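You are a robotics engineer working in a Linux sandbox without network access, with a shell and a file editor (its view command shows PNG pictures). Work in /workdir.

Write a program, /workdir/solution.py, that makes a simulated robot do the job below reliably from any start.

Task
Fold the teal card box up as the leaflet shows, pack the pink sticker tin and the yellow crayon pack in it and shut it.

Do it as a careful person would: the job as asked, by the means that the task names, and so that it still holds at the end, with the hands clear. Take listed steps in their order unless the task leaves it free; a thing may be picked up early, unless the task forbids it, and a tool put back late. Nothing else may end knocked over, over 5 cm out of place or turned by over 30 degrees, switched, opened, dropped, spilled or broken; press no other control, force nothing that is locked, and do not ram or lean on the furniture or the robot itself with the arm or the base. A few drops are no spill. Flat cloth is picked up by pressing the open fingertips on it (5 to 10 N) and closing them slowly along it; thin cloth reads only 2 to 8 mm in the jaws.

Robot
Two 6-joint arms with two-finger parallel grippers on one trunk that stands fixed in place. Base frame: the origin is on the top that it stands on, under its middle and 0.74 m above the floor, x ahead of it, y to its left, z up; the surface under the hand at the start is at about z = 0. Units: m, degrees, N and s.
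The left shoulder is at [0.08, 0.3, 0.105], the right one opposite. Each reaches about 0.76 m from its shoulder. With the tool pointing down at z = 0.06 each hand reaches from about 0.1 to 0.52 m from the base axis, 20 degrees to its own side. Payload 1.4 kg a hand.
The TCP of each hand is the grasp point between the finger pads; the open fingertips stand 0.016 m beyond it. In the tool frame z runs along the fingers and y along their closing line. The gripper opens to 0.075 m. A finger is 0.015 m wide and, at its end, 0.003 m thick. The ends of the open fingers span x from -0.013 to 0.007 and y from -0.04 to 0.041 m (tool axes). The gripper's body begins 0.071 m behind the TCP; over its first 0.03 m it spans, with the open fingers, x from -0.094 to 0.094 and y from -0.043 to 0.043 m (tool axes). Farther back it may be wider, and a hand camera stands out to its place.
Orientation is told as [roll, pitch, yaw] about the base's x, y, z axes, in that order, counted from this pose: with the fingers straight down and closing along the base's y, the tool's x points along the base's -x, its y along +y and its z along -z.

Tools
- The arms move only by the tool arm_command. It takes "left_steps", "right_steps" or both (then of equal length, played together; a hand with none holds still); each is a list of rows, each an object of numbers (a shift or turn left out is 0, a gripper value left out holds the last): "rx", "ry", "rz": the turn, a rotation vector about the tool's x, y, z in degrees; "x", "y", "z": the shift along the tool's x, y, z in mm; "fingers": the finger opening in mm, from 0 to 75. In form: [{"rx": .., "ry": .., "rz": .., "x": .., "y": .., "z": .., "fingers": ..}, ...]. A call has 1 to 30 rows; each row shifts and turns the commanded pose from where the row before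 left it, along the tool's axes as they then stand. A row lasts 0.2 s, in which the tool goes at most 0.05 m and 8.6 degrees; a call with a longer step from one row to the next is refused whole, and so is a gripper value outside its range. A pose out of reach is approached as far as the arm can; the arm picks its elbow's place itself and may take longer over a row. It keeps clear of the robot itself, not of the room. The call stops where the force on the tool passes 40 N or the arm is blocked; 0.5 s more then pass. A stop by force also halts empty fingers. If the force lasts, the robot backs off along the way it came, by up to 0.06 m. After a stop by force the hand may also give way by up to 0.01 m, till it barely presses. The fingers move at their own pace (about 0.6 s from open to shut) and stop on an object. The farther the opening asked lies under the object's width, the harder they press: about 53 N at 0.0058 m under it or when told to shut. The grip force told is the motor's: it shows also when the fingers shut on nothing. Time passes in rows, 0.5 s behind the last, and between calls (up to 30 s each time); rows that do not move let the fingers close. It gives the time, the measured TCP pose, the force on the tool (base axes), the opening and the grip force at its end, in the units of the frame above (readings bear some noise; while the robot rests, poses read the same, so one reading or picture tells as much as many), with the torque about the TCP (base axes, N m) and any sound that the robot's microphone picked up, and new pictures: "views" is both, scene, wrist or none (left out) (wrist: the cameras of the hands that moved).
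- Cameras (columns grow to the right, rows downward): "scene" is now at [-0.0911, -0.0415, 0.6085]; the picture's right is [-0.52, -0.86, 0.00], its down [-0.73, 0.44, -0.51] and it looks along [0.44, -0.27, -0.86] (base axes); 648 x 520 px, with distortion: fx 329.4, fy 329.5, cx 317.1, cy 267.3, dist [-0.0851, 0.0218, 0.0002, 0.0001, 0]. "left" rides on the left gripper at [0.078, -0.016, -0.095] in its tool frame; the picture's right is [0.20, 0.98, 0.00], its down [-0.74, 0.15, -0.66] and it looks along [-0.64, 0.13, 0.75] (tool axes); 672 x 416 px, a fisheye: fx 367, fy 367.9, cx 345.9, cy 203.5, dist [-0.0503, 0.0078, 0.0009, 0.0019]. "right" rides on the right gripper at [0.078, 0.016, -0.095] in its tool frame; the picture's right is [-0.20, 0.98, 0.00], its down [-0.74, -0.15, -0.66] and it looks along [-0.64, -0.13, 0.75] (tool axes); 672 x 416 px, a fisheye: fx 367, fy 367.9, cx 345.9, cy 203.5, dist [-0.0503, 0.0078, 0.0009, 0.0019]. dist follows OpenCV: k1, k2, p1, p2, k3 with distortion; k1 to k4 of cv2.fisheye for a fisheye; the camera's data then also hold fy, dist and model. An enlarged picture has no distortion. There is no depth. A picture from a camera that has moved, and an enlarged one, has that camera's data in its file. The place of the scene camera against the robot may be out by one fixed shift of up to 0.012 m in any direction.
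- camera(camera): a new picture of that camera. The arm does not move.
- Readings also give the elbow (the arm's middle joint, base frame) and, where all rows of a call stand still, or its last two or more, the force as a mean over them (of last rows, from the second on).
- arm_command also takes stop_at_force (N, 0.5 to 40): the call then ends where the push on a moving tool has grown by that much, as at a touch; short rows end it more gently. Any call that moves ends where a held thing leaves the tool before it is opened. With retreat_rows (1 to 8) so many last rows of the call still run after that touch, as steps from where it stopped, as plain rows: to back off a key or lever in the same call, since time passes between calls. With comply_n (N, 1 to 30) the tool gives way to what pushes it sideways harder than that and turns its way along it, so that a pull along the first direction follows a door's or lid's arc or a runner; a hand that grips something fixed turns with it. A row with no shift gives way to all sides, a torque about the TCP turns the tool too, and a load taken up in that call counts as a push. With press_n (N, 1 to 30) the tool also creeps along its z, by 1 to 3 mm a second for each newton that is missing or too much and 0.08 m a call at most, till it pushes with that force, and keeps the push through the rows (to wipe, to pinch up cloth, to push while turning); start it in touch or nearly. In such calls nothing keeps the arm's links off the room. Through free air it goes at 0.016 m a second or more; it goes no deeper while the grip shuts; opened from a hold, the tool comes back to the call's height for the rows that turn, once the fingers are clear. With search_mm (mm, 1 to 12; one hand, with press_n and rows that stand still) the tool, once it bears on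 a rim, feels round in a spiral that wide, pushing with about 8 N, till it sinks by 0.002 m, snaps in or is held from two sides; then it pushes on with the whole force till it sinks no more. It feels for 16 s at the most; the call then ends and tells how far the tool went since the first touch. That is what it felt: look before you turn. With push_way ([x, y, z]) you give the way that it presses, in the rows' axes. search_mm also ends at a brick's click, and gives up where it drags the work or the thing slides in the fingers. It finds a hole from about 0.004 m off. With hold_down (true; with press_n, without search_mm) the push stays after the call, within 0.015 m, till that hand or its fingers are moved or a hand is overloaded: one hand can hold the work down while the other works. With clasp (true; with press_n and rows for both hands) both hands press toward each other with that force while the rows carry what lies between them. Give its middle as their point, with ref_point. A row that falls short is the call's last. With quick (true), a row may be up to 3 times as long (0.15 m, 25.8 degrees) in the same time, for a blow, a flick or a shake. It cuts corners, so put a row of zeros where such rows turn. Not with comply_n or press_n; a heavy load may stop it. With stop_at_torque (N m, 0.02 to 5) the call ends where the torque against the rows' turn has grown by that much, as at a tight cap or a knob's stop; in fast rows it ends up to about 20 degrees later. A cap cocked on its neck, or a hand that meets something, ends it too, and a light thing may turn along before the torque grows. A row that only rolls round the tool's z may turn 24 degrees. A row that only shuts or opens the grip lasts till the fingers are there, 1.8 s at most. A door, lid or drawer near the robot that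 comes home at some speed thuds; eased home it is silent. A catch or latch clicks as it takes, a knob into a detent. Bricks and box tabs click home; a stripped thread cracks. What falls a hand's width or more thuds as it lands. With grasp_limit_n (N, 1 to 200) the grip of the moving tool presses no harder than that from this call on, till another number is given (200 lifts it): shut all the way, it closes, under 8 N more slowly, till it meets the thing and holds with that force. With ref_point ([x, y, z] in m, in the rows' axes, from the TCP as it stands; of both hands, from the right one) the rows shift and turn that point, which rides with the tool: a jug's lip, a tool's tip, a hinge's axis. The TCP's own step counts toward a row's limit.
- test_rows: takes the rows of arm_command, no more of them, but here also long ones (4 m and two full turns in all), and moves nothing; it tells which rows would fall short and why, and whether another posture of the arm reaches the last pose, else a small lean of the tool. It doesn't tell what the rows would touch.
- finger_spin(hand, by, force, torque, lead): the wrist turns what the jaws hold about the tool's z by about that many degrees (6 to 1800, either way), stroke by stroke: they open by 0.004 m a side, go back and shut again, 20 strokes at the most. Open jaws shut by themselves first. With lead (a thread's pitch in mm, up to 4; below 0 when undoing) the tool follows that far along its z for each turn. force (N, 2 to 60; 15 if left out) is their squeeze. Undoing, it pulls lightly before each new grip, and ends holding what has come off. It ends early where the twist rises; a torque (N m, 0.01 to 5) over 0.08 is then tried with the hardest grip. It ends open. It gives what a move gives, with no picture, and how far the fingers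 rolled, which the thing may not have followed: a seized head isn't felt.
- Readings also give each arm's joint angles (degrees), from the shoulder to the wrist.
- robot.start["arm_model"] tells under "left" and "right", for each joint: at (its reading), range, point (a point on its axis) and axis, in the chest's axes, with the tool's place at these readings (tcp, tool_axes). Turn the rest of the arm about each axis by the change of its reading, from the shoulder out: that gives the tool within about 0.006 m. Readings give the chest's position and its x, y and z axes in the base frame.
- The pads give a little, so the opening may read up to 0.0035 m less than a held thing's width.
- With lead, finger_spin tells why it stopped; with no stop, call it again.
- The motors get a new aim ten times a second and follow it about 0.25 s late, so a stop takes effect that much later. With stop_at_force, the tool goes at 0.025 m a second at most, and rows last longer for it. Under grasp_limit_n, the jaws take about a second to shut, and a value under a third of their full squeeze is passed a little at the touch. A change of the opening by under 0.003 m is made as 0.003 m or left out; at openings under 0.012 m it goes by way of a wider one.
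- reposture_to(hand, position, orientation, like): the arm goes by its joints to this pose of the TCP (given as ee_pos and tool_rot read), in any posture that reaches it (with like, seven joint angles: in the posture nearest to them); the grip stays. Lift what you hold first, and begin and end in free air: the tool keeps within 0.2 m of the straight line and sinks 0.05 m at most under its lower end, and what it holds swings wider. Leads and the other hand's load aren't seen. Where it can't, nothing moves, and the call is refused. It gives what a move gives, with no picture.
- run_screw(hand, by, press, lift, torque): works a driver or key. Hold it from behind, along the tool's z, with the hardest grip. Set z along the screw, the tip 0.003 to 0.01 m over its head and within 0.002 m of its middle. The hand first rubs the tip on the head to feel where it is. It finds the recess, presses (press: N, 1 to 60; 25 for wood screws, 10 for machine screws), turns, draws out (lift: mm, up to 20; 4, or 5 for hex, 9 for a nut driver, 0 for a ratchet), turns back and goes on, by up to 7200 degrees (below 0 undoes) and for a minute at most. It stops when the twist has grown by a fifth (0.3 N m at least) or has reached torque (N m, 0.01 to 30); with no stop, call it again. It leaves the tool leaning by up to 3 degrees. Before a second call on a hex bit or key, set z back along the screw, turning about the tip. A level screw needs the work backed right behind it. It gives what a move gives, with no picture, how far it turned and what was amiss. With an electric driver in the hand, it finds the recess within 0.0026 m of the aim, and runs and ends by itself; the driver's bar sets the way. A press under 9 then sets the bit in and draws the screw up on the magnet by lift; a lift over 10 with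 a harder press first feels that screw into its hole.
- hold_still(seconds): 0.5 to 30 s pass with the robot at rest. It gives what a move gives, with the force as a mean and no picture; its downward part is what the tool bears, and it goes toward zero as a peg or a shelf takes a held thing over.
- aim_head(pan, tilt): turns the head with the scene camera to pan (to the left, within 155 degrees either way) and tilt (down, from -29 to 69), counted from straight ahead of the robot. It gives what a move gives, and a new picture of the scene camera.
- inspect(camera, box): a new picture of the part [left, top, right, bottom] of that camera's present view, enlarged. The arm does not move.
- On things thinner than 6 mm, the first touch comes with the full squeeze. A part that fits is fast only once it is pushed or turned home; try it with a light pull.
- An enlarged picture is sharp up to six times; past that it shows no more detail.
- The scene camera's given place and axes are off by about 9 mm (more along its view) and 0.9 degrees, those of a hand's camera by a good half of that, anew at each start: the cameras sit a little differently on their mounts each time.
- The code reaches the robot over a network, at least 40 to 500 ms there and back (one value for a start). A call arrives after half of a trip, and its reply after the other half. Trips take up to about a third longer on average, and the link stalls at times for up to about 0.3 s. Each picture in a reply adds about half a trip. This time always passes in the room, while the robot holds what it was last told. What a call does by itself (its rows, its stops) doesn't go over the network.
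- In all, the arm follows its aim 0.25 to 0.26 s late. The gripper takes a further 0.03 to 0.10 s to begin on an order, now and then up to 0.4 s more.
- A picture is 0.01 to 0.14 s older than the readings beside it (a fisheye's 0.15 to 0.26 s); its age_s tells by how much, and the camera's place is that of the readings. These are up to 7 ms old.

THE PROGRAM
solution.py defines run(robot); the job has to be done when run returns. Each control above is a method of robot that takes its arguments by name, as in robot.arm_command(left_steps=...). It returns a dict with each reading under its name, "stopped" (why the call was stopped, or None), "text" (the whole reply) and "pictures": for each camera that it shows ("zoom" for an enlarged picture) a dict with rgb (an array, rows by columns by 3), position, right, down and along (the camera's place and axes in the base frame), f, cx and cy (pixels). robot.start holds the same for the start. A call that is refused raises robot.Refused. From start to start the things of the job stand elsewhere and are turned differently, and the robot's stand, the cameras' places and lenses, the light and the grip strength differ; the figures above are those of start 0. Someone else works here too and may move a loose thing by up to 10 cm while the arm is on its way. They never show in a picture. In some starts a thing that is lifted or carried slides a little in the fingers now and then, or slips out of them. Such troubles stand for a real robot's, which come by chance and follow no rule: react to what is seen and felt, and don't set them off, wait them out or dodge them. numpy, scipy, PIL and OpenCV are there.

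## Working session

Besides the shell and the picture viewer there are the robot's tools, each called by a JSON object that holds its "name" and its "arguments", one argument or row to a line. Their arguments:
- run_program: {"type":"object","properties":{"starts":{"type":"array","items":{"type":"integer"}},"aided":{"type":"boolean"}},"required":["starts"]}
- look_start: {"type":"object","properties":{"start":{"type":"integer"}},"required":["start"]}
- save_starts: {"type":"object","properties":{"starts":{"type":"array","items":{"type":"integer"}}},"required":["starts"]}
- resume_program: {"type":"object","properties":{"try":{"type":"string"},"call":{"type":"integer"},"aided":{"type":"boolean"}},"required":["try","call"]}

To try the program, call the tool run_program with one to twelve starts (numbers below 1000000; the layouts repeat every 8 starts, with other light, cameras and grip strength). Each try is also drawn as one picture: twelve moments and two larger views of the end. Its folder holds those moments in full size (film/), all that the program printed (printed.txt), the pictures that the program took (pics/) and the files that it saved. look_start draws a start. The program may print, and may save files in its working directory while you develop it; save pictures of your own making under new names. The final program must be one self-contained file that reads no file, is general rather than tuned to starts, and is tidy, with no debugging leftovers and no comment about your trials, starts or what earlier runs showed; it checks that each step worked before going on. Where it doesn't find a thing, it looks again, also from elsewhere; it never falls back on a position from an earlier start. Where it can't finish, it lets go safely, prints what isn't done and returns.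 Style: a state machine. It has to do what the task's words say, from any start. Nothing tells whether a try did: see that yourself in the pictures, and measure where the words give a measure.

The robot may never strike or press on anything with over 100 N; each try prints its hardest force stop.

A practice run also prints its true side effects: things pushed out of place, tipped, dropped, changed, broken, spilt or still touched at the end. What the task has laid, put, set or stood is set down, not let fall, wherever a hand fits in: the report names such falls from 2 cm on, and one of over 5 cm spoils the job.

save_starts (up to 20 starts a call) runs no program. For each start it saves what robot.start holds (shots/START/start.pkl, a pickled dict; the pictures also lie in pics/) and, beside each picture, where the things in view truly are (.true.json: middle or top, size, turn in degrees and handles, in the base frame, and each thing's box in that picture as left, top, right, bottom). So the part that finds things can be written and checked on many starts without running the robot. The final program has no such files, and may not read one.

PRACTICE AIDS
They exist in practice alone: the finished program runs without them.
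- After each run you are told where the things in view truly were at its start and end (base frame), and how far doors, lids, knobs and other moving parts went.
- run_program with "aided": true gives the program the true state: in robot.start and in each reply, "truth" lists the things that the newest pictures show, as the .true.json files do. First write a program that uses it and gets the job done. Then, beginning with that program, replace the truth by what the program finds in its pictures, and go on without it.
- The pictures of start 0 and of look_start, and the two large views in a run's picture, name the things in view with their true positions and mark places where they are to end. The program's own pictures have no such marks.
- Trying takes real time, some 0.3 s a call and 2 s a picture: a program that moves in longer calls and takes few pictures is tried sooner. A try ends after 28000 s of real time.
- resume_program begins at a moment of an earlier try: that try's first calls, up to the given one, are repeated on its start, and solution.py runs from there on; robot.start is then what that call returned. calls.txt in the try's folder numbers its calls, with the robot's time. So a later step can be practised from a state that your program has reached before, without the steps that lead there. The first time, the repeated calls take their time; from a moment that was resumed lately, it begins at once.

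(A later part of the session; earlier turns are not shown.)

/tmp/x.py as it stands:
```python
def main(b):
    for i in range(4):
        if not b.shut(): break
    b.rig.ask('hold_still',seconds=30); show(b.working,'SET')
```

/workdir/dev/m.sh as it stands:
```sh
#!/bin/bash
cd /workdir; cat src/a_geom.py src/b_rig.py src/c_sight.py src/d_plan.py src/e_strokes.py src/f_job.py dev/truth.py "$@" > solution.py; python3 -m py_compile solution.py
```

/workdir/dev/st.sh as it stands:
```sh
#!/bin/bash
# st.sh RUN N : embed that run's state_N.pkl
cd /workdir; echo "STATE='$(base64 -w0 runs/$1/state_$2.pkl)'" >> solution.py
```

```bash
cd /workdir; cat src/f_job.py
```

```text
# ---------------------------------------------------------------- the job

PARKINGS = np.array([[turn, *fold, 0, 0] for turn in range(-40, 91, 10) for fold in ((-10, 95, 80), (-35, 112, 82))], float)


class Bench:
    """The two arms at work on the box, with what is known of it and of the things around it."""

    def __init__(self, rig):
        self.rig, self.eyes = rig, Eyes(rig)
        self.box, self.leaflet, self.table, self.items, self.packed = None, None, None, {}, {}
        self.working, self.hoped, self.loose, self.moves, self.tries = None, None, CREASES, 0, {}

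    @property
    def around(self):
        blocks = [(self.leaflet @ SHEET @ shift(0, 40, 150), np.array([213.0, 43, 152])),
                  (self.leaflet @ shift(0, 50, 125), np.array([213.0, 50, 125])),
                  (self.table @ shift(TABLE[0] + 100), np.array([100.0, 2000, 2000])),
                  (self.table @ shift(0, TABLE[1] + 100), np.array([2000.0, 100, 2000]))]
        return Room(blocks + [(place @ shift(z=ITEMS[name][2] / 2), ITEMS[name] / 2) for name, place in self.items.items()],
                    self.rig.offsets)

    def room(self):
        return self.around.including(self.box.blocks())

    def survey(self):
        """Find the blank, the leaflet and the table, which stands in a corner of the room, before an arm moves."""
        views = [self.eyes.scene(pan) for pan in (None, 70, -40, 0)]
        for view in views:
            fit = find_blank(view)
            if fit.share > 0.75 and fit.count > 120:
                error = inverse(view.pose) @ fit.pose
                break
        else:
            raise Hitch("the blank is not in view")
        for view in views:
            view.pose = view.pose @ error
        self.box, self.leaflet = fit.box, next((place for view in views if (place := find_leaflet(view, fit.box)) is not None), None)
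        if self.leaflet is None:
            raise Hitch("the leaflet is not in view")
        self.table = find_table(views, self.box, self.leaflet)

    def parking(self, arm, sights):
        """A folded posture near the arm's present one, out of the other arm's way, that leaves the head its view of the sights."""
        options, eye = PARKINGS * [1 if arm.hand == "left" else -1, 1, 1, 1, 1, 1], self.eyes.whole.pose[:3, 3]
        aside = np.linalg.norm(cross(balls(arm.hand, options, WIDE)[:, :, None] - eye, unit(sights - eye)), axis=-1)
        hidden = (aside < BALL_RADII[:, None] + 8).any(1).mean(1)
        return options[(150 * hidden + 0.1 * np.abs(options - arm.joints())[:, :3].max(1) + 0.3 * np.maximum(20 - PARKINGS[:, 0], 0)
                        - 2 * np.minimum(self.room().clearance(arm.hand, options, WIDE), 35)).argmin()]

    def park(self, *arms, sights=None):
        """Take the arms out of the head's view of the box, above all of its raised parts."""
        if sights is None:
            wanted = np.isin(RIM_PANEL, [NAMES.index(name) for name in raised(self.box)])
            points = on_panels(panel_frames(self.box), RIM_PANEL, np.c_[RIM_POINT, 0 * RIM_PANEL])
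            sights = np.vstack([points[::12], points[wanted][::4]])
        self.eyes.forget()
        for arm in arms or self.rig.arms.values():
            arm.travel(self.parking(arm, sights), self.room())

    def lookouts(self, arm, spots, count, room_needed):
        """Joint angles, unlike each other, from which the hand's camera looks at one of these spots."""
        poses = np.array([shift(*spot) @ spin("z", turn) @ spin("x", lean) @ spin("y", tilt) @ shift(-100, 0, 125) @ DOWN
                          for spot in spots for turn in range(0, 360, 20) for lean in (-18, 0, 18) for tilt in (-10, 12, 30)])
        joints, other = joints_for(arm.hand, poses), arm.other()
        room = self.room().including([], self.around.covers(other.hand, other.joints(), other.gap())[0])
        joints = joints[room.joint_room(arm.hand, joints) > 5]
        clear = room.clearance(arm.hand, joints, WIDE) if len(joints) else np.zeros(0)
        joints, chosen = joints[clear > room_needed], []
        while len(chosen) < min(count, len(joints)):
            away = [np.linalg.norm((joints - taken) * [1, 1, 1, 1, 1, 0.4], axis=-1) for taken in chosen]
            chosen.append(joints[np.min(away, 0).argmax() if away else np.linalg.norm(joints - np.median(joints, 0), axis=-1).argmin()])
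        return chosen

    def calibrate(self):
        """Show the flat blank to all three cameras, and so find their mounts' errors and those of the arms' readings."""
        self.park()
        self.eyes.scene()
        rough, view = self.box.place, self.eyes.close_up(self.corners())
        fit, shots = Fit(view, place_box(view, self.box, (120, 120, 30)), 30, (1.0, 12)), []
        if fit.share < 0.75:
            raise Hitch("the blank is not where it was seen")
        self.box, head_pose, put_right = fit.box, fit.pose, HOME
        for hand, arm in self.rig.arms.items():
            views = []
            for joints in self.lookouts(arm, carry(self.box.place, [(0, v, 0) for v in (-60, 50, 160)]), 5, 40):
                arm.travel(joints, self.room(), WIDE)
                views.append(self.eyes.wrist(arm))
                fit = max((Fit(views[-1], self.box.changed(shift(dx, dy) @ put_right @ self.box.place), camera=(2.5, 20), reaches=FAR)
                           for dx in (-25, 0, 25) for dy in (-25, 0, 25)), key=Fit.merit)
                if fit.share < 0.85: P("shot", hand, joints, fit.count, round(fit.share, 2))
                if fit.count > 60 and fit.share > 0.75:
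                    shots.append((hand, arm.joints() - arm.offsets, self.box.place @ inverse(fit.box.place) @ fit.pose))
                    put_right = self.eyes.solve(shots)
            if sum(shot[0] == hand for shot in shots) < 3:
                raise Hitch(f"the {hand} hand's camera does not see the blank")
            self.eyes.set_mount(hand, views)
            self.park(arm)
        put_right = self.eyes.solve(shots)
        self.eyes.head_error = self.eyes.head_error @ inverse(view.pose) @ put_right @ head_pose
        self.box = self.box.changed(put_right @ self.box.place)
        self.leaflet, self.table = (self.box.place @ inverse(rough) @ place for place in (self.leaflet, self.table))
        leaflet = find_leaflet(self.eyes.scene(), self.box)
        self.eyes.leaflet = self.leaflet = self.leaflet if leaflet is None else leaflet

    def views_of(self, spot, count):
        """Pictures by the hands' cameras, the nearer hand's first, of a spot that the head can't see well."""
        for arm in sorted(self.rig.arms.values(), key=lambda arm: np.linalg.norm(spot - FOOT[arm.hand])):
            for joints in self.lookouts(arm, [spot], count, 20):
                arm.travel(joints, self.room(), WIDE)
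                yield self.eyes.wrist(arm)
            self.park(arm)

    def locate(self, name):
        """Find where a thing lies now: with the head, then from close by wherever it was glimpsed or last seen, then all over."""
        def spots():
            yield from (place[:3, 3] for place in glimpses[:1] + known)
            yield from carry(self.table, [(u, v, 0) for u in (-190, 30) for v in range(-500, 501, 250)])

        def shown_by(view):
            seen = find_item(view, name)
            P("   locate", name, seen and (unplanar(seen[0]), round(seen[1], 1)), TRUTH[name]["centre"], TRUTH[name]["yaw"])
            if seen:
                glimpses.insert(0, seen[0])
            return seen and seen[1] < CLEARLY

        glimpses, known = [], [self.items[name]] if name in self.items else []
        found = shown_by(self.eyes.scene())
        for spot in () if found else spots():
            if np.hypot(*spot[:2]) < 700 and (found := any(map(shown_by, self.views_of(spot, 2)))):
                break
        self.park()
        if not found:
            raise Hitch(f"the {name} is not in view")
        self.items[name] = glimpses[0]
        return glimpses[0]

    def corners(self, box=None):
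        return np.vstack(list((box or self.box).corners().values()))

    def register(self, arm, needed=True):
        """Check the box by the hand's camera, which shows more than the head's."""
        seen = self.eyes.register(arm, self.box, self.loose, needed)
        if any(abs(seen.folds[name] - self.box.folds[name]) > 12 for name in CREASES):
            self.box, self.hoped = seen, None
            raise Hitch("a panel stands otherwise than it seemed")

    def look(self):
        """Find the box's place and folds anew, whether the last stroke has worked or not."""
        guesses = [self.box] if self.hoped is None else [self.hoped, self.box]
        moved = [name for name in CREASES if guesses[0].folds[name] != self.box.folds[name]]
        self.box, self.hoped = guesses[0], None
        self.park()
        view = self.eyes.close_up(np.vstack([self.corners(guess) for guess in guesses]))
        fit = max((Fit(view, guess, 15) for guess in guesses), key=Fit.merit)
        if fit.share < 0.7:
            fit = Fit(self.eyes.scene(), place_box(self.eyes.whole, fit.box, (135, 135, 48)), 15)
            view = self.eyes.close_up(self.corners(fit.box))
        LOOKS.append((self.rig.calls, guesses, moved, self.loose, fit.box.place))
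        fit = max((follow(view, guess.changed(fit.box.place), moved, self.loose, 15) for guess in guesses[:1 + bool(moved)]), key=Fit.merit)
        self.box = fit.box
        compare(self.box, "look %d %.2f" % (fit.count, fit.share))

    def perform(self, stroke, hoped):
        """Do a stroke where the box lies, then look at the result; hoped: the box as it should be then."""
        score, hand, settings, holds = stroke.best(self.box.place, self.around, WORKABLE)
        P("--", type(stroke).__name__, getattr(stroke, "name", ""), round(score, 1), hand, settings if np.ndim(settings[0] if settings is not None else 0) < 1 else "", *[carry(inverse(self.box.place) @ hold, [0, 0, TIP])[:2] for hold in holds or ()], "call", self.rig.calls)
        if hand is None:
            raise Hitch("no hand can reach")
        self.working = arm = self.rig.arms[hand]
        self.hoped = hoped
        stroke.do(self, arm, settings, holds)
        if holds:
            stroke.holds[-1].leave(arm.other())
        before, self.box = self.box, hoped
        self.park(*([arm.other(), arm] if holds else [arm]))
        self.box = before
        self.look()

    def let_go(self):
        """Set down what is carried, ease the hands off, open them and draw them back, the helping one last."""
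        arms = sorted((arm for arm in self.rig.arms.values() if arm.engaged or arm.loaded), key=lambda arm: arm is not self.working)
        for arm in arms:
            for _ in range(4):
                if arm.loaded and arm.gap() > 30 and arm.pose()[2, 3] > 20:
                    with contextlib.suppress(Hitch):
                        arm.stay(20, press_n=3)
            with contextlib.suppress(Hitch):
                arm.move([arm.within_reach(arm.pose())])
            with contextlib.suppress(Hitch):
                arm.stay(3, None if arm.gap() < 1 else min(arm.gap() + 25, WIDE), grasp_limit_n=200)
            arm.loaded = False
        for arm in arms:
            with contextlib.suppress(Hitch):
                arm.back_off(np.clip(125 - arm.pose()[2, 3], 45, 80))
        for arm in arms * 2:
            if arm.pose()[2, 3] < 110:
                with contextlib.suppress(Hitch):
                    arm.rise(125 - arm.pose()[2, 3])

    def room_for_box(self, places):
        """Least distance of the card, at any of these places, from the things around it and from the table's edges."""
        card = np.vstack([np.linspace(a, b, int(np.linalg.norm(b - a) / 25) + 2)
                          for corners in self.box.changed(HOME).corners().values() for a, b in itertools.combinations(corners, 2)])
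        points = np.vstack([carry(place, card) for place in places])
        return min(self.around.distance(points).min(), (TABLE - np.abs(carry(inverse(self.table), points)[:, :2])).min() + 20)

    def better_place(self, strokes):
        """A stroke that moves the box to where the hands can do these strokes better, or None."""
        def score(place, least):
            result = np.inf
            for stroke in strokes:
                result = min(result, stroke.best(place, self.around, least)[0])
                if result <= least:
                    break
            return result

        start = self.box.place
        best, move = score(start, -300), None
        if best >= GOOD_ENOUGH - 5 * self.moves:
            return None
        walls = [wall for wall in ("right side", "left side") if 65 < self.box.folds[wall] < 110]
        x, y, yaw = unplanar(start)
        turns = range(-90, 91, 15) if walls else [0]
        changes = sorted(itertools.product(range(-140, 141, 20), range(-280, 281, 40), turns), key=lambda change: effort(*change))
        need = min(14.0, self.room_for_box([start]) - 1)
        for dx, dy, turn in changes:
            cost, goal = 2 + effort(dx, dy, turn), planar(x + dx, y + dy, yaw + turn)
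            if best + cost > 17:
                break
            if not (140 < x + dx < 360 and abs(y + dy) < 260) or self.room_for_box([goal]) < 14:
                continue
            value = min(score(goal, best + cost), 17.0)
            if value > best + cost and self.room_for_box(glide(start, goal, 12)) >= need:
                stroke = Carry(self.box, goal, walls) if walls else Drag(self.box, goal)
                if stroke.best(start, self.around, 0.0)[1]:
                    best, move = value - cost, stroke
        P("MOVE", move and unplanar(move.goal), round(best, 1))
        return move

    def work(self, stroke, folds, then=()):
        """Do the stroke, which is to leave these folds; but move the box instead if it, or those after it, need that."""
        move = self.better_place([*then, stroke]) if self.moves < 4 else None
        self.moves = self.moves + 1 if move else 0
        if move:
            self.perform(move, self.box.changed(move.goal))
        else:
            self.count(f"{type(stroke).__name__} {list(folds)}", 6)
            self.perform(stroke, self.box.changed(folds=folds))

    def count(self, what, most):
        self.tries[what] = self.tries.get(what, 0) + 1
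        if self.tries[what] > most:
            raise Stuck(f"{what} failed {most} times")


def effort(dx, dy, turn):
    return math.hypot(dx, dy) * 0.02 + abs(turn) * 0.04


class Job(Bench):
    """The state machine: each state does one stroke, looks at the result, and names the next state."""

    def first_short(self, names, angle):
        return next((name for name in names if self.box.folds[name] < angle), None)

    def lay_over(self, name, places, shape, force, spots, folds, touched=()):
        """Lift a flat panel's edge, or fold over a panel whose edge is up."""
        if self.box.edge_height(name) > 8:
            self.work(FoldOver(self.box, name, places, shape, force, spots, touched), folds)
        else:
            lifted = {name: self.box.folds[name] + 10}
            self.work(LiftEdge(self.box, name, places), lifted,
                      [FoldOver(self.box.changed(folds=lifted), name, places, shape, force, spots, touched)])

    def fold_sides(self):
        name = self.first_short(SIDES, 80)
        if name is None:
            return self.turn_ears
        way = 1 if name == SIDES[0] else -1
        spots = [(-way * u, v, cost) for u in (0, 50) for v, cost in ((-170, 10), (-110, 6), (-60, 0), (60, 0), (110, 6), (170, 10))]
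        ears = family(name)[1:]
        self.lay_over(name, (-30, -15, 0, 15, 30), {name: [168]}, 24, spots, {name: 86} | dict.fromkeys(ears, -35), ears)
        return self.fold_sides

    def turn_ears(self):
        name = self.first_short(EARS, 76)
        if name is None:
            return self.raise_front_wall
        lifted = self.box.edge_height("inner wall") > 8
        if name in EARS[2:] and not lifted:
            self.work(LiftEdge(self.box, "inner wall", (-40, -20, 0, 20, 40)), {"inner wall": 10})
            return self.turn_ears
        spots = [(u, v, cost) for u in (-50, 0, 50)
                 for v, cost in ((-170, 3), (-110, 1), (-40, 0), (40, 0), (110, 1), (170, 3), (240, 4))[int(lifted):]]
        pinch, rest = (20, 84) if name in EARS[2:] else (4, 89)
        self.work(TurnEar(self.box, name, pinch, spots), {name: rest})
        return self.turn_ears

    def raise_front_wall(self):
        if self.box.folds["front wall"] > 30:
            return self.roll_inner_wall
        spots = [(u, v, cost) for u in (-45, -20, 0, 20, 45) for v, cost in ((20, 0), (40, 0), (55, 1))]
        self.lay_over("inner wall", (-20, 0, 20), dict(zip(FRONT, ([35, 88], [10, 9], [22, 21]))), 0, spots, dict(zip(FRONT, (43, 1, 12))))
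        return self.raise_front_wall

    def roll_inner_wall(self):
        if self.box.folds["front wall"] > 84 and sum(self.box.folds[name] for name in FRONT) > 255:
            locked = FRONT + SIDES + EARS[2:]
            self.box, self.loose = self.box.changed(folds=dict.fromkeys(locked, 90)), [name for name in CREASES if name not in locked]
            return self.crease_lid_parts
        self.work(RollInnerWall(self.box), dict.fromkeys(FRONT + SIDES + EARS[2:], 90))
        return self.roll_inner_wall

    def crease_lid_parts(self):
        name = self.first_short(LID_PARTS[:2], 84) or self.first_short(LID_PARTS[2:], 45)
        if name is None:
            return self.raise_back_wall
        way = {"right lid wing": 1, "left lid wing": -1, "lid flap": 0}[name]
        if way:
            places = [-way * x for x in (5, 18, 30)]
            spots = [(-way * u, v, cost) for u in (0, 35, 60) for v, cost in ((180, 1), (220, 0), (260, 0))]
        else:
            places = (-30, 0, 30)
            spots = [(u, v, abs(u) * 0.02 + cost) for u in (-45, 0, 45) for v, cost in ((175, 1), (190, 0), (205, 1))]
        far, force = (168, 10) if way else (128, 0)
        self.lay_over(name, places, {name: [far]}, force, spots, {name: sprung(far)})
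        return self.crease_lid_parts

    def raise_back_wall(self):
        if self.box.folds["back wall"] > 30:
            return self.pack
        if sum(self.box.folds[name] for name in HINGES) < 30:
            self.work(LiftLid(self.box), {"back wall": 19, "lid": 22})
        else:
            self.work(PushLid(self.box), {"back wall": 35, "lid": 19})
        return self.raise_back_wall

    def pack(self):
        name = next((name for name in ITEMS if name not in self.packed), None)
        if name is None:
            return self.shut
        inside = inverse(self.box.place) @ self.locate(name)
        corners = carry(inside, ITEMS[name] * [(u, v, 0) for u in (-0.5, 0.5) for v in (-0.5, 0.5)])
        if (np.abs(corners[:, :2]) < [92, 82]).all():
            self.packed[name] = inside
            del self.items[name]
        else:
            self.work(Pack(self.box, name, self.items[name], self.free_places(name)), {})
        return self.pack

    def free_places(self, name):
        """Places on the box's floor for a thing, with their costs: beside the other one, failing that on top of it."""
        places = [(0, shift(x, 3, CARD) @ spin("z", 90)) for x in (-37, 37)] + [(3, shift(0, y, CARD)) for y in (-31, 37)]
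        for other, place in self.packed.items():
            taken = Room([(place, ITEMS[other] * [0.5, 0.5, 1])], None)
            rim = (ITEMS[name] + [6, 18, 0]) * [(u, v, 0) for u in np.linspace(-0.5, 0.5, 9) for v in np.linspace(-0.5, 0.5, 5)]
            places = ([(cost, goal) for cost, goal in places if taken.distance(carry(goal, rim)).min() > 0]
                      or [(0, shift(z=CARD + ITEMS[other][2]) @ place)])
        return places

    def shut(self):
        wall, lid = (self.box.folds[name] for name in HINGES)
        if wall > 84 and lid > 87:
            return None
        if wall > 80 and lid > 71:
            self.work(PressLid(self.box), {"back wall": 89, "lid": 91, "lid flap": 88})
        else:
            self.work(TuckFlap(self.box), {"back wall": 88, "lid": 77, "lid flap": 96})
        return self.shut
```

```bash
cd /workdir; dev/m.sh /tmp/x.py; dev/st.sh 070_start6 761; cat src/e_strokes.py
```

```text
# ---------------------------------------------------------------- the strokes

def sprung(angle):
    """Where a crease comes to rest after it was bent this far."""
    return 0.58 * (angle - 15.5)


class LiftEdge(Stroke):
    """Pinch a flat panel between its edge and a fingertip behind its crease, and roll it up a little."""
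    DIP, ROLL, PUSH, IN = -3.0, 33.0, 22, 9

    def __init__(self, box, name, places):
        self.name, self.depth, self.behind = name, EDGE[name], 4.0 if name == "inner wall" else 66 - EDGE[name]
        self.crease = box.changed(HOME).crease(name)
        self.opening = WIDE
        super().__init__(box, [(abs(x - np.mean(places)) * 0.04 + abs(tilt) * 0.4,
                                [self.pose(x, tilt, flip, lean) for lean in (self.DIP, self.ROLL)], (x, tilt, flip))
                               for x in places for tilt in (0, -10, 10) for flip in FLIPS], self.opening, family(name))

    def pose(self, x, tilt, flip, lean):
        return fingertip(self.crease @ shift(x, -self.behind, CARD / 2) @ spin("x", lean) @ spin("y", tilt), flip, self.opening / 2)

    def level(self, arm, axis):
        """Lean the pressed hand until its load has just passed to the finger on the card, the other still by the table."""
        def lean(angle):
            pivot = shift(*carry(arm.aim(), [0, 0, TIP]))
            arm.play([pivot @ twist(np.r_[axis * angle, 0, 0, 0]) @ inverse(pivot) @ arm.aim()] * 3, press_n=self.PUSH)

        def on_card():
            return arm.torque() @ axis < -0.25

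        for step, wanted in (-1.5, False), (1.0, True):
            for _ in range(9):
                if on_card() == wanted:
                    break
                lean(step)

    def do(self, job, arm, settings, holds):
        landing, pivot = job.box.place @ self.pose(*settings, self.DIP), job.box.place @ self.crease
        arm.travel(shift(z=35) @ landing, job.room(), self.opening)
        job.register(arm)
        arm.move([shift(z=20) @ landing, shift(z=5) @ landing])
        arm.stay(7, press_n=self.PUSH)
        self.level(arm, pivot[:3, 0])
        arm.stay(4, 0, press_n=self.PUSH, grasp_limit_n=14)
        show(arm, "pinch", job.box.place @ self.crease)
        pivot[:3, 3] = carry(arm.aim(), [0, -settings[-1] * arm.gap() / 2, TIP])
        parts = np.linspace(0, 1, 9)[1:]
        arm.play([pivot @ shift(0, -self.IN * part ** 2, np.interp(part, [0, 0.4, 1], [0, 2, 0])) @ spin("x", part * (self.ROLL - self.DIP))
                  @ inverse(pivot) @ arm.aim() for part in parts], list(arm.gap() - np.where(parts > 0.7, 8.5, 5)))
        show(arm, "roll", job.box.place @ self.crease)
        arm.stay(2, WIDE, grasp_limit_n=200)
        arm.rise(35)


class FoldOver(Stroke):
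    """Hook a pad under a panel's raised edge and lay the panel over, farther than it is to stay, since it springs back.

    shape: for the panel and those that rise with it, the creases' angles at a few stations of the stroke.
    """

    def __init__(self, box, name, places, shape, force, spots, touched=()):
        self.name, self.home, self.depth, self.force = name, box.changed(HOME), EDGE[name], force
        self.root = self.home.changed(folds=dict.fromkeys(shape, 0)).frames()[name]
        stations = np.array([[box.folds[panel], *angles] for panel, angles in shape.items()])
        self.angles = np.linspace(stations[:, 0].sum(), stations[:, -1].sum(), 21)
        folds = [{panel: np.interp(angle, stations.sum(0), row) for panel, row in zip(shape, stations)} for angle in self.angles]
        self.frames = [inverse(self.root) @ self.home.changed(folds=fold).frames()[name] for fold in folds]
        self.under = min(13.0, carry(self.frames[0], [0, self.depth, 0])[2])
        ways = [(abs(x - np.mean(places)) * 0.03 + abs(tilt) * 0.15 + (30 + lean) * 0.45,
                 [self.pose(x, lean, tilt, flip, i) for i in range(0, 21, 5)], (x, lean, tilt, flip))
                for x in places for lean in (-30, -22, -15) for tilt in (-25, -12, 0, 12, 25) for flip in FLIPS]
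        super().__init__(box, ways, 36.0, (*shape, *touched), [Press(spots)], folds[15])

    def pad(self, x, lean, i, bite=0.0):
        """Where the outer fingertip is aimed at the stroke's i-th step.

        The edge sticks to the pad, so the hand has to take it over the top of its arc: it aims a little high, and in by bite.
        """
        angle = self.angles[i]
        aim = bite * np.array([0, -np.interp(angle, [90, 130], [1, 0]), np.interp(angle + -lean, [40, 70, 100, 120], [0, 0.4, 0.4, 0])])
        if angle < 90 + lean:
            return carry(self.frames[i], [x, self.depth, -CARD / 2]) + carry(spin("x", lean), aim - self.under * UP)
        return carry(self.frames[i], [x, self.depth - 13, -CARD / 2]) + carry(spin("x", lean), aim)

    def pose(self, x, lean, tilt, flip, i, bite=0.0):
        lean = np.interp(self.angles[i], [85, 155], [lean, min(lean / 2, -8)])
        return fingertip(self.root @ shift(*self.pad(x, lean, i, bite)) @ spin("x", lean) @ spin("y", tilt), flip, -18.0)

    def do(self, job, arm, settings, holds):
        place, root = job.box.place, job.box.place @ self.root
        start, down = place @ self.pose(*settings, 0, -4), -(root @ spin("x", settings[1]))[:3, 2]
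        arm.travel(shift(z=20) @ shift(*-15 * down) @ start, job.room(), self.gap)
        self.holds[0].take(job, arm.other(), holds[0])
        job.register(arm)
        arm.move([shift(*-back * down) @ start for back in (20, 7)])
        arm.stay(6, press_n=3, push=down)
        show(arm, "landed", root)
        sunk = np.clip((arm.pose() - start)[:3, 3] @ down, -9, 9) - np.clip(-arm.force() @ down / 2.2, 1.5, 4)
        P("   error", round((arm.pose() - start)[:3, 3] @ down, 1), round(sunk, 1))
        place = shift(*sunk * down) @ place
        arm.move([place @ self.pose(*settings, 0, bite) for bite in (-4, 0, 4, 8, 8)])
        show(arm, "hooked", root)
        arm.move([place @ self.pose(*settings, i, 8) for i in range(1, 21)])
        show(arm, "over", root)
        if self.force:
            arm.stay(10, press_n=self.force)
            show(arm, "press", root)
        arm.move([place @ self.pose(*settings, i) for i in range(20, 0, -1) if self.angles[i] > 50])
        arm.rise(35)


class RollInnerWall(Stroke):
    """Lead the inner wall over the ears with one finger while the other backs the front wall, and squeeze it home.

    The front wall is kept short of upright: past that it would lever the ears in under the inner wall.
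    """
    # The three creases' angles, the inner fingertip's distance from the last of them, and the hand's lean.
    FREE = ((58, 2, 14, 32, 20), (76, 3, 15, 41, 20), (91, 8, 18, 46, 20), (92, 18, 25, 46, 20), (93, 30, 33, 46, 20),
            (93, 40, 44, 47, 20), (92, 45, 53, 48, 18))
    BACKED = ((90, 50, 62, 49, 14), (90, 54, 70, 49, 9), (90, 58, 80, 48, 4), (90, 64, 88, 46, 0))

    def __init__(self, box):
        self.home = box.changed(HOME)
        ways = [(abs(x) * 0.05 + abs(tilt) * 0.2, [pose for pose, _ in self.path(x, tilt, flip)[2::3]], (x, tilt, flip))
                for x in (-45, -20, 0, 20, 45) for tilt in (-24, -12, 0, 12, 24) for flip in FLIPS]
        super().__init__(box, ways, 50.0, (*FRONT, "left front ear", "right front ear"), [Clamp(box), Seat()],
                         dict(zip(FRONT, (90, 40, 40))))

    def path(self, x, tilt, flip):
        """The hand's poses and openings."""
        stations = [(carry(self.home.frames()["inner wall"], [0, 34, -42]), 20, 40)]
        for station in self.FREE + self.BACKED:
            *angles, reach, lean = station
            if station in self.FREE:
                angles[1:] = np.maximum(angles[1:], [self.home.folds[name] for name in FRONT[1:]])
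            tip = carry(self.home.changed(folds=dict(zip(FRONT, angles))).frames()["inner wall"], [0, reach, -CARD / 2])
            tip[1] -= np.interp(sum(angles), [120, 190], [3, 0])
            wall, closing = self.home.changed(folds={"front wall": angles[0]}).frames()["front wall"], spin("x", lean)[:3, 1]
            gap = (carry(inverse(wall), tip)[2] + CARD / 2) / (closing @ wall[:3, 2]) if station in self.BACKED else WIDE
            stations.append((tip, lean, gap))
        return [(fingertip(shift(x, *tip[1:]) @ spin("x", lean) @ spin("y", tilt), flip, -gap / 2), gap) for tip, lean, gap in stations]

    def do(self, job, arm, settings, holds):
        path = [(job.box.place @ pose, gap) for pose, gap in self.path(*settings)]
        arm.travel(shift(z=35) @ path[0][0], job.room(), path[0][1])
        self.holds[0].take(job, arm.other(), holds[0])
        job.register(arm)
        arm.move([shift(z=30) @ path[0][0], path[0][0]])
        poses, gaps = [], []
        for (a, gap_a), (b, gap_b) in zip(path, path[1:]):
            steps = between(a, b, 6, 4)
            poses += steps
            gaps += list(np.linspace(gap_a, gap_b, len(steps) + 1)[1:])
        arm.play(poses, gaps)
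        show(arm, "down")
        arm.play([shift(*job.box.place[:3, 1] * (5 - path[-1][1] / 2)) @ arm.aim()] * 6, 0, grasp_limit_n=40)
        show(arm, "squeezed")
        clamp, seat, other = *self.holds, arm.other()
        clamp.leave(other)
        job.box, clicks = job.box.changed(folds=dict.fromkeys(FRONT, 90)), job.rig.clicks
        seat.take(job, other, holds[1])
        for _ in range(3):
            seat.push(other, 20)
            if arm.gap() > 12:
                raise Hitch("the inner wall has not gone down")
            arm.stay(2, 0, grasp_limit_n=8)
            for _ in range(2):
                if job.rig.clicks == clicks:
                    seat.push(other, 30)
            if job.rig.clicks > clicks:
                break
            seat.push(other, 6)
            arm.stay(3, 0, grasp_limit_n=200)
        arm.stay(2, 30, grasp_limit_n=200)
        if job.rig.clicks < clicks + 2:
            seat.push(other, 30)
        arm.back_off(60)


class TurnEar(Stroke):
    """Sweep an ear round with one finger while the other passes outside its side wall, and pinch the two together."""
    RADIUS, ROUND = 37.0, 150.0

    def __init__(self, box, name, pinch, spots):
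        self.name, self.pinch = name, pinch
        self.crease = box.changed(HOME, {PANELS[name][0]: 87}).crease(name)
        self.up, self.first = np.sign(self.crease[2, 0]), box.folds[name] - 28
        ways = [(abs(tilt) * 0.2, [self.station(tilt, flip, angle)[0] for angle in np.linspace(self.first, self.ROUND, 4)], (tilt, flip))
                for tilt in (-24, -16, -8, 0, 8, 16, 24) for flip in FLIPS]
        super().__init__(box, ways, 30.0, (name, PANELS[name][0]), [Press(spots, 14)], {name: 90})

    def station(self, tilt, flip, angle, gap=None):
        """The hand's pose and opening with the ear at that angle."""
        along, inward = carry(spin("x", angle), [0, self.RADIUS, 0])[1:]
        inner = inward - np.interp(angle, [0, 90, 150], [9.5, 4, -1.5])
        inner, outer = (inner, min(inner, np.interp(angle, [120, 150], [-20, -8]))) if gap is None else (gap - CARD / 2, -CARD / 2)
        middle = shift(7 * self.up, along + 8 * math.sin(math.radians(angle)), (inner + outer) / 2)
        return fingertip(self.crease @ middle @ spin("y", 90 * self.up) @ spin("z", 90) @ spin("y", tilt), flip), inner - outer

    def do(self, job, arm, settings, holds):
        stations = [self.station(*settings, angle) for angle in np.arange(self.ROUND, self.first - 8, -8)[::-1]]
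        stations += [self.station(*settings, angle, gap) for angle, gap in ((156, 22), (162, self.pinch), (162, self.pinch))]
        poses, gaps = [job.box.place @ pose for pose, _ in stations], [gap for _, gap in stations]
        arm.travel(poses[0] @ shift(z=-40), job.room(), gaps[0])
        self.holds[0].take(job, arm.other(), holds[0])
        arm.move([poses[0]])
        arm.play(poses, gaps, grasp_limit_n=30)
        arm.stay(2)
        show(arm, "round")
        arm.play(poses[-3:-16:-1], gaps[-3:-16:-1], grasp_limit_n=200)
        show(arm, "back")
        arm.back_off(40)


def lid_stages(box, far, bend):
    """The box as its lid turns that far in all; bend: the lid's own crease at the time when the back wall stands."""
    wall, lid = (box.folds[name] for name in HINGES)
    totals = np.linspace(wall + lid, far, 21)
    walls = np.interp(totals, [wall + lid, 90 + max(bend, lid + 3)], [wall, 90])
    return [box.changed(HOME, dict(zip(HINGES, (wall, total - wall)))) for total, wall in zip(totals, walls)]


def only(box, names):
    return box.blocks(set(PANELS) - set(names))


class LiftLid(Stroke):
    """Lead the lid up by a wing, which pivots between the pads, until a hand has room behind it."""
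    FAR, THEN = 72.0, ((62, 12), (52, 22), (42, 33), (32, 43), (22, 53), (22, 42), (22, 32), (21, 24))

    def __init__(self, box):
        self.stages = lid_stages(box, self.FAR, 6) + [box.changed(HOME, dict(zip(HINGES, bent))) for bent in self.THEN]
        ways = [(abs(way[1] - 85) * 0.03 + (40 - way[2]) * 0.08 + way[3] * 0.2, [self.pose(*way, i) for i in range(0, 26, 5)], way)
                for way in itertools.product((1, -1), (70, 85, 105), (0, 10, 20, 30, 40), (0, 8, 16), FLIPS)]
        spots = [(u, v, cost) for u in (-55, 0, 55) for v, cost in ((-35, 2), (0, 0), (30, 0))]
        super().__init__(box, ways, 10.0, family("back wall"), [Press(spots)], self.stages[20].folds,
                         [only(stage, (*HINGES, "lid flap")) for stage in self.stages[::5]])

    def pose(self, side, along, lean, out, flip, i):
        """The hand comes to lean toward the front as the lid rises, and may lean out from the lid."""
        pivot = carry(self.stages[i].frames()["lid"], [side * 88.5, along, 36])
        part = min(i, 20) / 20
        return fingertip(shift(*pivot) @ spin("x", lean * part - 7 * max(i - 25, 0)) @ spin("y", side * out * part) @ shift(z=-10) @ spin("z", 90), flip)

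    def do(self, job, arm, settings, holds):
        path = [job.box.place @ self.pose(*settings, i) for i in range(len(self.stages))]
        arm.travel(path[0] @ shift(z=-45), job.room(), 36)
        self.holds[0].take(job, arm.other(), holds[0])
        job.register(arm)
        arm.move([path[0] @ shift(z=-40), path[0]])
        arm.stay(6, 0, grasp_limit_n=12)
        show(arm, "gripped")
        if arm.gap() > 8:
            raise Hitch("the wing is not between the pads")
        arm.move(path[1:21])
        show(arm, "up")
        arm.move(path[21:26])
        show(arm, "bent")
        arm.move(path[26:])
        show(arm, "back")
        arm.stay(2, 30, grasp_limit_n=200)
        arm.back_off(45)


class PushLid(Stroke):
    """Push the lid from behind until the back wall stands, while the other hand holds the box."""
    FAR, ALONG = 128.0, (95, 110, 124)

    def __init__(self, box):
        self.stages = lid_stages(box, self.FAR, 35)
        ways = [(abs(way[0]) * 0.02 + abs(way[1] - 105) * 0.05 + abs(way[3]) * 0.06 + abs(way[2] - 60) * 0.02, self.key_poses_of(*way), way)
                for way in itertools.product((-45, 0, 45), self.ALONG, (45, 60, 75, 88), (-45, -25, -12, 0, 12, 25, 45), FLIPS)]
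        super().__init__(box, ways, 0.0, family("back wall"), [Brace()], self.stages[-1].folds,
                         [only(stage, family("back wall")) for stage in self.stages[::5]])

    def key_poses_of(self, *way):
        return [self.pose(*way, i, 3) for i in range(0, 21, 5)]

    def pose(self, x, along, lean, tilt, flip, i, off=0.0):
        stage = self.stages[i]
        lean = np.interp(stage.folds["back wall"] + stage.folds["lid"], [70, 136], [lean, 46])
        tip = carry(stage.frames()["lid"], [x, along, -CARD / 2 - 3 - off])
        return fingertip(shift(*tip) @ spin("x", -lean) @ spin("y", tilt), flip)

    def push(self, job, arm, settings, holds):
        arm.travel(job.box.place @ self.pose(*settings, 0, 22), job.room(), 0)
        self.holds[0].take(job, arm.other(), holds[0])
        job.box = job.box.changed(shift(*(arm.other().pose() - holds[0])[:2, 3]) @ job.box.place)
        arm.move([job.box.place @ self.pose(*settings, i) for i in range(21)])
        show(arm, "pushed")

    def do(self, job, arm, settings, holds):
        self.push(job, arm, settings, holds)
        arm.move([job.box.place @ self.pose(*settings, i, off) for i, off in zip(range(18, -1, -3), (0, 0, 2, 5, 10, 16, 22))])


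class TuckFlap(PushLid):
    """Push the lid over until its wings have entered; the other hand then takes it over by the flap and pokes that in
    behind the front wall, while the first backs the box."""
    OVER, BACK = 54.0, (0, 86, 44)
    DEPTH, STATIONS = 30.0, ((57, 78), (59, 94), (62, 107), (65, 115), (66, 116), (71, 116), (75, 114))

    def __init__(self, box):
        super().__init__(box)
        first = self.on_flap(self.OVER, box.folds["lid flap"], 14)
        self.holds += [Poke([first, self.on_flap(*self.STATIONS[-1])])]

    def on_flap(self, lid, flap, off=0.0):
        return carry(self.stages[-1].changed(folds={"lid": lid, "lid flap": flap}).frames()["lid flap"], [0, self.DEPTH, -CARD - off])

    def key_poses_of(self, *way):
        return super().key_poses_of(*way) + [self.on_lid(way, self.OVER), self.backing(way)]

    def on_lid(self, way, angle, off=0.0):
        pose = self.pose(*way, 20)
        return shift(*np.diff([carry(self.stages[-1].changed(folds={"lid": lid}).frames()["lid"], [0, way[1], -CARD - up])
                               for lid, up in ((self.FAR - 90, 0), (angle, off))], axis=0)[0]) @ pose

    def backing(self, way, behind=0.0, above=0.0):
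        return fingertip(shift(*self.BACK) @ shift(0, behind, above) @ spin("x", -55) @ spin("y", np.clip(way[3], -25, 25)), way[4])

    def do(self, job, arm, settings, holds):
        other = arm.other()
        self.push(job, arm, settings, holds)
        place, poke = job.box.place, holds[1].copy()

        def poking(point):
            poke[:3, 3] = carry(place, point) - TIP * poke[:3, 2]
            return poke.copy()

        self.holds[0].leave(other)
        job.box = self.stages[-1].changed(place, {"lid": self.OVER})
        other.move([shift(*place[:3, 1] * -45) @ other.aim()])
        arm.move([place @ self.on_lid(settings, self.OVER)], step=8)
        show(arm, "over")
        other.travel(poking(self.on_flap(self.OVER, self.box.folds["lid flap"], 22)), job.room(), 0)
        other.move([poking(self.on_flap(self.OVER + 2, self.box.folds["lid flap"] + 8))], step=8)
        show(other, "taken")
        arm.move([place @ pose for pose in (self.on_lid(settings, self.OVER, 18), self.backing(settings, 16, 40), self.backing(settings, 16),
                                            self.backing(settings, -3))], step=15)
        show(arm, "backing")
        bias, backing = np.zeros(3), arm.pose()
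        for station in self.STATIONS:
            goal = poking(self.on_flap(*station) + [0, -3, 0])
            other.move([shift(*bias) @ goal], step=6)
            given = place[:3, 1] * ((arm.pose() - backing)[:3, 3] @ place[:3, 1])
            bias += goal[:3, 3] + given - other.pose()[:3, 3]
            show(other, "poke %d %d given %.1f" % (*station, np.linalg.norm(given)))
        zoom(job.rig, place[:3, 3], 110)
        other.move([shift(*given) @ poking(self.on_flap(*self.STATIONS[-1]) + [0, -14, 0])], step=5)
        show(other, "eased")
        other.move([poking(self.on_flap(*self.STATIONS[-1]) + [0, -40, 8])], step=8)
        show(other, "SET")
        arm.back_off(40)
        show(arm, "SET")


class PressLid(Stroke):
    """Press the lid home near its front edge."""

    def __init__(self, box):
        heights = [carry(box.changed(HOME, {"lid": angle}).frames()["lid"], [0, 132, -CARD / 2]) for angle in (box.folds["lid"], 91)]
        self.rise = heights[0] - heights[1]
        super().__init__(box, [(cost, [shift(*self.rise + 25 * UP) @ pose, pose], pose)
                               for cost, pose in holds_at([(x, heights[1][1], abs(x) * 0.05) for x in (-30, 0, 30)], heights[1][2])],
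                         0.0, tuple(PANELS))

    def do(self, job, arm, pose, holds):
        arm.travel(job.box.place @ shift(*self.rise + 25 * UP) @ pose, job.room(), 0)
        arm.move([job.box.place @ shift(*way) @ pose for way in (self.rise, 3 * UP)], step=8)
        show(arm, "down")
        arm.stay(10, press_n=12)
        show(arm, "press")
        arm.rise(35)
        show(arm, "SET")


class Pack(Stroke):
    """Take a thing across its width and set it down on the box's floor."""
    GRIP = 25

    def __init__(self, box, name, lying, goals):
        self.name, self.lying = name, lying
        grips = [(abs(tilt) * 0.15, fingertip(shift(z=0.16 * abs(tilt)) @ spin("y", tilt), flip))
                 for tilt in (0, -12, 12, -24, 24, -36, 36) for flip in FLIPS]
        super().__init__(box, [(cost + extra, [shift(z=height) @ end @ grip for height in (75, 3)], (grip, end))
                               for cost, grip in grips for extra, goal in goals for end in (goal, goal @ spin("z", 180))],
                         64.0, SIDES)

    def key_poses(self, place):
        taken = np.array([[shift(z=height) @ self.lying @ grip for height in (65, 20)] for grip, _ in self.settings])
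        return np.concatenate([taken, place @ self.poses], 1)

    def do(self, job, arm, settings, holds):
        grip, end = settings
        lying = self.take(job, arm, grip)
        try:
            self.bring(job, arm, shift(z=85) @ job.box.place @ end @ grip)
            job.register(arm, needed=False)
        except Hitch:
            if self.is_held(arm):
                self.bring(job, arm, shift(z=75) @ lying @ grip)
                self.set_down(job, arm, lying, grip)
            raise
        self.set_down(job, arm, job.box.place @ end, grip)

    def take(self, job, arm, grip):
        arm.travel(shift(z=65) @ self.lying @ grip, job.room(), WIDE)
        seen = find_item(job.eyes.wrist(arm), self.name)
        P("   item", seen and (unplanar(seen[0]), seen[1]), unplanar(self.lying), TRUTH[self.name]["centre"], TRUTH[self.name]["yaw"])
        if seen is None or seen[1] > CLEARLY:
            raise Hitch(f"the {self.name} is not under the hand")
        lying = job.items[self.name] = max((seen[0], seen[0] @ spin("z", 180)), key=lambda place: place[:2, 0] @ self.lying[:2, 0])
        if np.linalg.norm((lying - self.lying)[:2, 3]) > 25 or abs(unplanar(inverse(self.lying) @ lying)[2]) > 15:
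            raise Hitch(f"the {self.name} has been moved")
        arm.move([shift(z=height) @ lying @ grip for height in (35, 35, 8)])
        arm.stay(5, press_n=3)
        show(arm, "down", lying)
        if (arm.pose() - lying @ grip)[2, 3] > 9:
            raise Hitch(f"the fingers are not beside the {self.name}")
        arm.play([shift(z=4) @ arm.aim()] * 7, 0, grasp_limit_n=self.GRIP)
        show(arm, "gripped", lying)
        self.check_grip(arm)
        arm.loaded = True
        del job.items[self.name]
        arm.rise(70)
        return lying

    def bring(self, job, arm, pose):
        self.check_grip(arm)
        arm.travel(pose, Room([(frame, half + 25) for frame, half in job.room().blocks], job.rig.offsets))
        self.check_grip(arm)

    def set_down(self, job, arm, place, grip):
        arm.move([shift(z=height) @ place @ grip for height in (75, 75, 14)])
        arm.stay(7, press_n=3)
        show(arm, "set")
        arm.play([shift(z=2) @ arm.aim()] * 2, ITEMS[self.name][1] + 11, grasp_limit_n=200)
        job.items[self.name], arm.loaded = place, False
        arm.rise(80)

    def is_held(self, arm):
        return abs(arm.gap() - ITEMS[self.name][1]) < 8

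    def check_grip(self, arm):
        if not self.is_held(arm):
            raise Hitch(f"the {self.name} is not in the hand")


def glide(start, goal, count):
    """Places of the box on the way from start to goal, both included."""
    x, y, _ = unplanar(start)
    change = np.r_[goal[:2, 3] - start[:2, 3], unplanar(inverse(start) @ goal)[2]]
    return [planar(*(np.r_[x, y, unplanar(start)[2]] + part * change)) for part in np.linspace(0, 1, count)]


class Drag(Stroke):
    """Slide the flat card with fingertips pressed on its base."""
    TRAIL = 11.0

    def __init__(self, box, goal):
        self.goal = goal
        moves = inverse(box.place) @ np.array(glide(box.place, goal, 3))
        super().__init__(box, [(cost, moves @ pose, pose) for cost, pose in holds_at([(0, 0, 0), (0, 55, 0), (55, 0, 1), (55, 55, 1), (0, -50, 1)])],
                         0.0, ())

    def do(self, job, arm, pose, holds):
        start = job.box.place @ pose
        arm.travel(shift(z=30) @ start, job.room(), 0)
        arm.move([shift(z=4) @ start])
        arm.stay(6, press_n=6)
        way = (self.goal - job.box.place)[:3, 3]
        arm.move([shift(*(way + unit(way) * self.TRAIL)) @ arm.aim()], step=8, press_n=6)
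        arm.move([shift(*(25 * UP - unit(way) * self.TRAIL)) @ arm.aim()], step=8)


class Carry(Stroke):
    """Slide and turn the box, held by a wall that stands."""

    def __init__(self, box, goal, walls):
        self.goal = goal
        moves = inverse(box.place) @ np.array(glide(box.place, goal, 5))
        super().__init__(box, [(cost, [shift(z=35) @ grip, *(moves @ grip), shift(z=35) @ moves[-1] @ grip], grip)
                               for cost, grip in grips_on(box, walls)], 36.0, tuple(PANELS))

    def do(self, job, arm, grip, holds):
        start = job.box.place @ grip
        arm.travel(start @ shift(z=-45), job.room(), self.gap)
        job.register(arm)
        arm.move([start @ shift(z=-40), start])
        arm.stay(3, 0, grasp_limit_n=20)
        show(arm, "gripped")
        if arm.gap() > 8:
            raise Hitch("the wall is not between the pads")
        arm.move([shift(z=1.5) @ place @ grip for place in glide(job.box.place, self.goal, 7)], step=12, turn=4)
        arm.stay(2, self.gap, grasp_limit_n=200)
        arm.back_off(45)
```

{"name": "resume_program", "arguments": {
  "try": "070_start6",
  "call": 761,
  "aided": true
}}

```text
start 6: the program ran to its end; ended at 1794 s after 40 calls; force stops 0; side effects: none; picture: runs/071_start6/film.png
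truly, at the start (base frame, m): teal card box middle [0.214, -0.122, 0.002], turned 1.0 degrees; pink sticker tin middle [0.169, -0.439, 0.009], turned 30.0 degrees; teal card box inside top [0.214, -0.12, 0.003], turned 1.0 degrees; yellow crayon pack middle [0.328, -0.404, 0.008], turned 32.0 degrees; teal card box right lid wing middle [0.321, 0.099, 0.002], turned to 0.0 degrees (shut 90.0, open 0.0); teal card box lid flap middle [0.211, 0.196, 0.002], turned to 0.0 degrees (shut 90.0, open 0.0); teal card box lid middle [0.212, 0.095, 0.002], turned to 0.0 degrees (shut 90.0, open 0.0); teal card box right back ear middle [0.334, -0.013, 0.002], turned to 0.0 degrees (shut 90.0, open 0.0); card box leaflet middle [0.515, -0.027, 0.133], turned -98.0 degrees; teal card box left lid wing middle [0.102, 0.097, 0.002], turned to 0.0 degrees (shut 90.0, open 0.0); teal card box back wall middle [0.213, -0.011, 0.002], turned to -0.0 degrees (shut 90.0, open 0.0); teal card box inner wall middle [0.216, -0.297, 0.002], turned to -0.0 degrees (shut 90.0, open 0.0); teal card box wall top middle [0.216, -0.265, 0.002], turned to -0.0 degrees (shut 90.0, open 0.0); teal card box left front ear middle [0.095, -0.231, 0.002], turned to -0.0 degrees (shut 90.0, open 0.0); teal card box right side middle [0.335, -0.12, 0.002], turned to -0.0 degrees (shut 90.0, open 0.0); teal card box front wall middle [0.215, -0.232, 0.002], turned to -0.0 degrees (shut 90.0, open 0.0)
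truly, at the end (base frame, m): teal card box middle [0.253, -0.059, 0.002], turned -35.0 degrees; teal card box wall top middle [0.209, -0.124, 0.06], turned to 86.4 degrees (shut 90.0, open 0.0); teal card box front wall middle [0.207, -0.126, 0.031], turned to 89.5 degrees (shut 90.0, open 0.0); teal card box inner wall middle [0.211, -0.121, 0.031], turned to 92.9 degrees (shut 90.0, open 0.0); teal card box lid flap middle [0.213, -0.117, 0.028], turned to 85.6 degrees (shut 90.0, open 0.0); teal card box right side middle [0.329, -0.112, 0.031], turned to 89.7 degrees (shut 90.0, open 0.0); teal card box right lid wing middle [0.328, -0.106, 0.034], turned to 88.3 degrees (shut 90.0, open 0.0); teal card box lid middle [0.257, -0.054, 0.056], turned to 94.3 degrees (shut 90.0, open 0.0); teal card box left front ear middle [0.158, -0.088, 0.031], turned to 89.6 degrees (shut 90.0, open 0.0); teal card box left back ear middle [0.247, 0.041, 0.031], turned to 90.0 degrees (shut 90.0, open 0.0); teal card box right back ear middle [0.349, -0.031, 0.031], turned to 90.0 degrees (shut 90.0, open 0.0); teal card box back wall middle [0.301, 0.009, 0.031], turned to 88.2 degrees (shut 90.0, open 0.0); teal card box left lid wing middle [0.184, -0.006, 0.034], turned to 88.3 degrees (shut 90.0, open 0.0); teal card box left side middle [0.178, -0.007, 0.031], turned to 89.7 degrees (shut 90.0, open 0.0); card box leaflet middle [0.515, -0.027, 0.133], turned -98.0 degrees
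truly, parts that move: teal card box right lid wing turns from 90 (shut) to 0 (open) degrees: 0 at the start, 0 to 88.3 on the way, 88.3 at the end; teal card box lid flap turns from 90 (shut) to 0 (open) degrees: 0 at the start, 0 to 116.9 on the way, 85.6 at the end; teal card box lid turns from 90 (shut) to 0 (open) degrees: 0 at the start, -5.6 to 94.3 on the way, 94.3 at the end; teal card box right back ear turns from 90 (shut) to 0 (open) degrees: 0 at the start, 0 to 172 on the way, 90 at the end; teal card box left lid wing turns from 90 (shut) to 0 (open) degrees: 0 at the start, 0 to 90.8 on the way, 88.3 at the end; teal card box back wall turns from 90 (shut) to 0 (open) degrees: -0 at the start, -0.1 to 90.5 on the way, 88.2 at the end; teal card box inner wall turns from 90 (shut) to 0 (open) degrees: -0 at the start, -0 to 92.9 on the way, 92.9 at the end; teal card box wall top turns from 90 (shut) to 0 (open) degrees: -0 at the start, -0 to 88.8 on the way, 86.4 at the end
```

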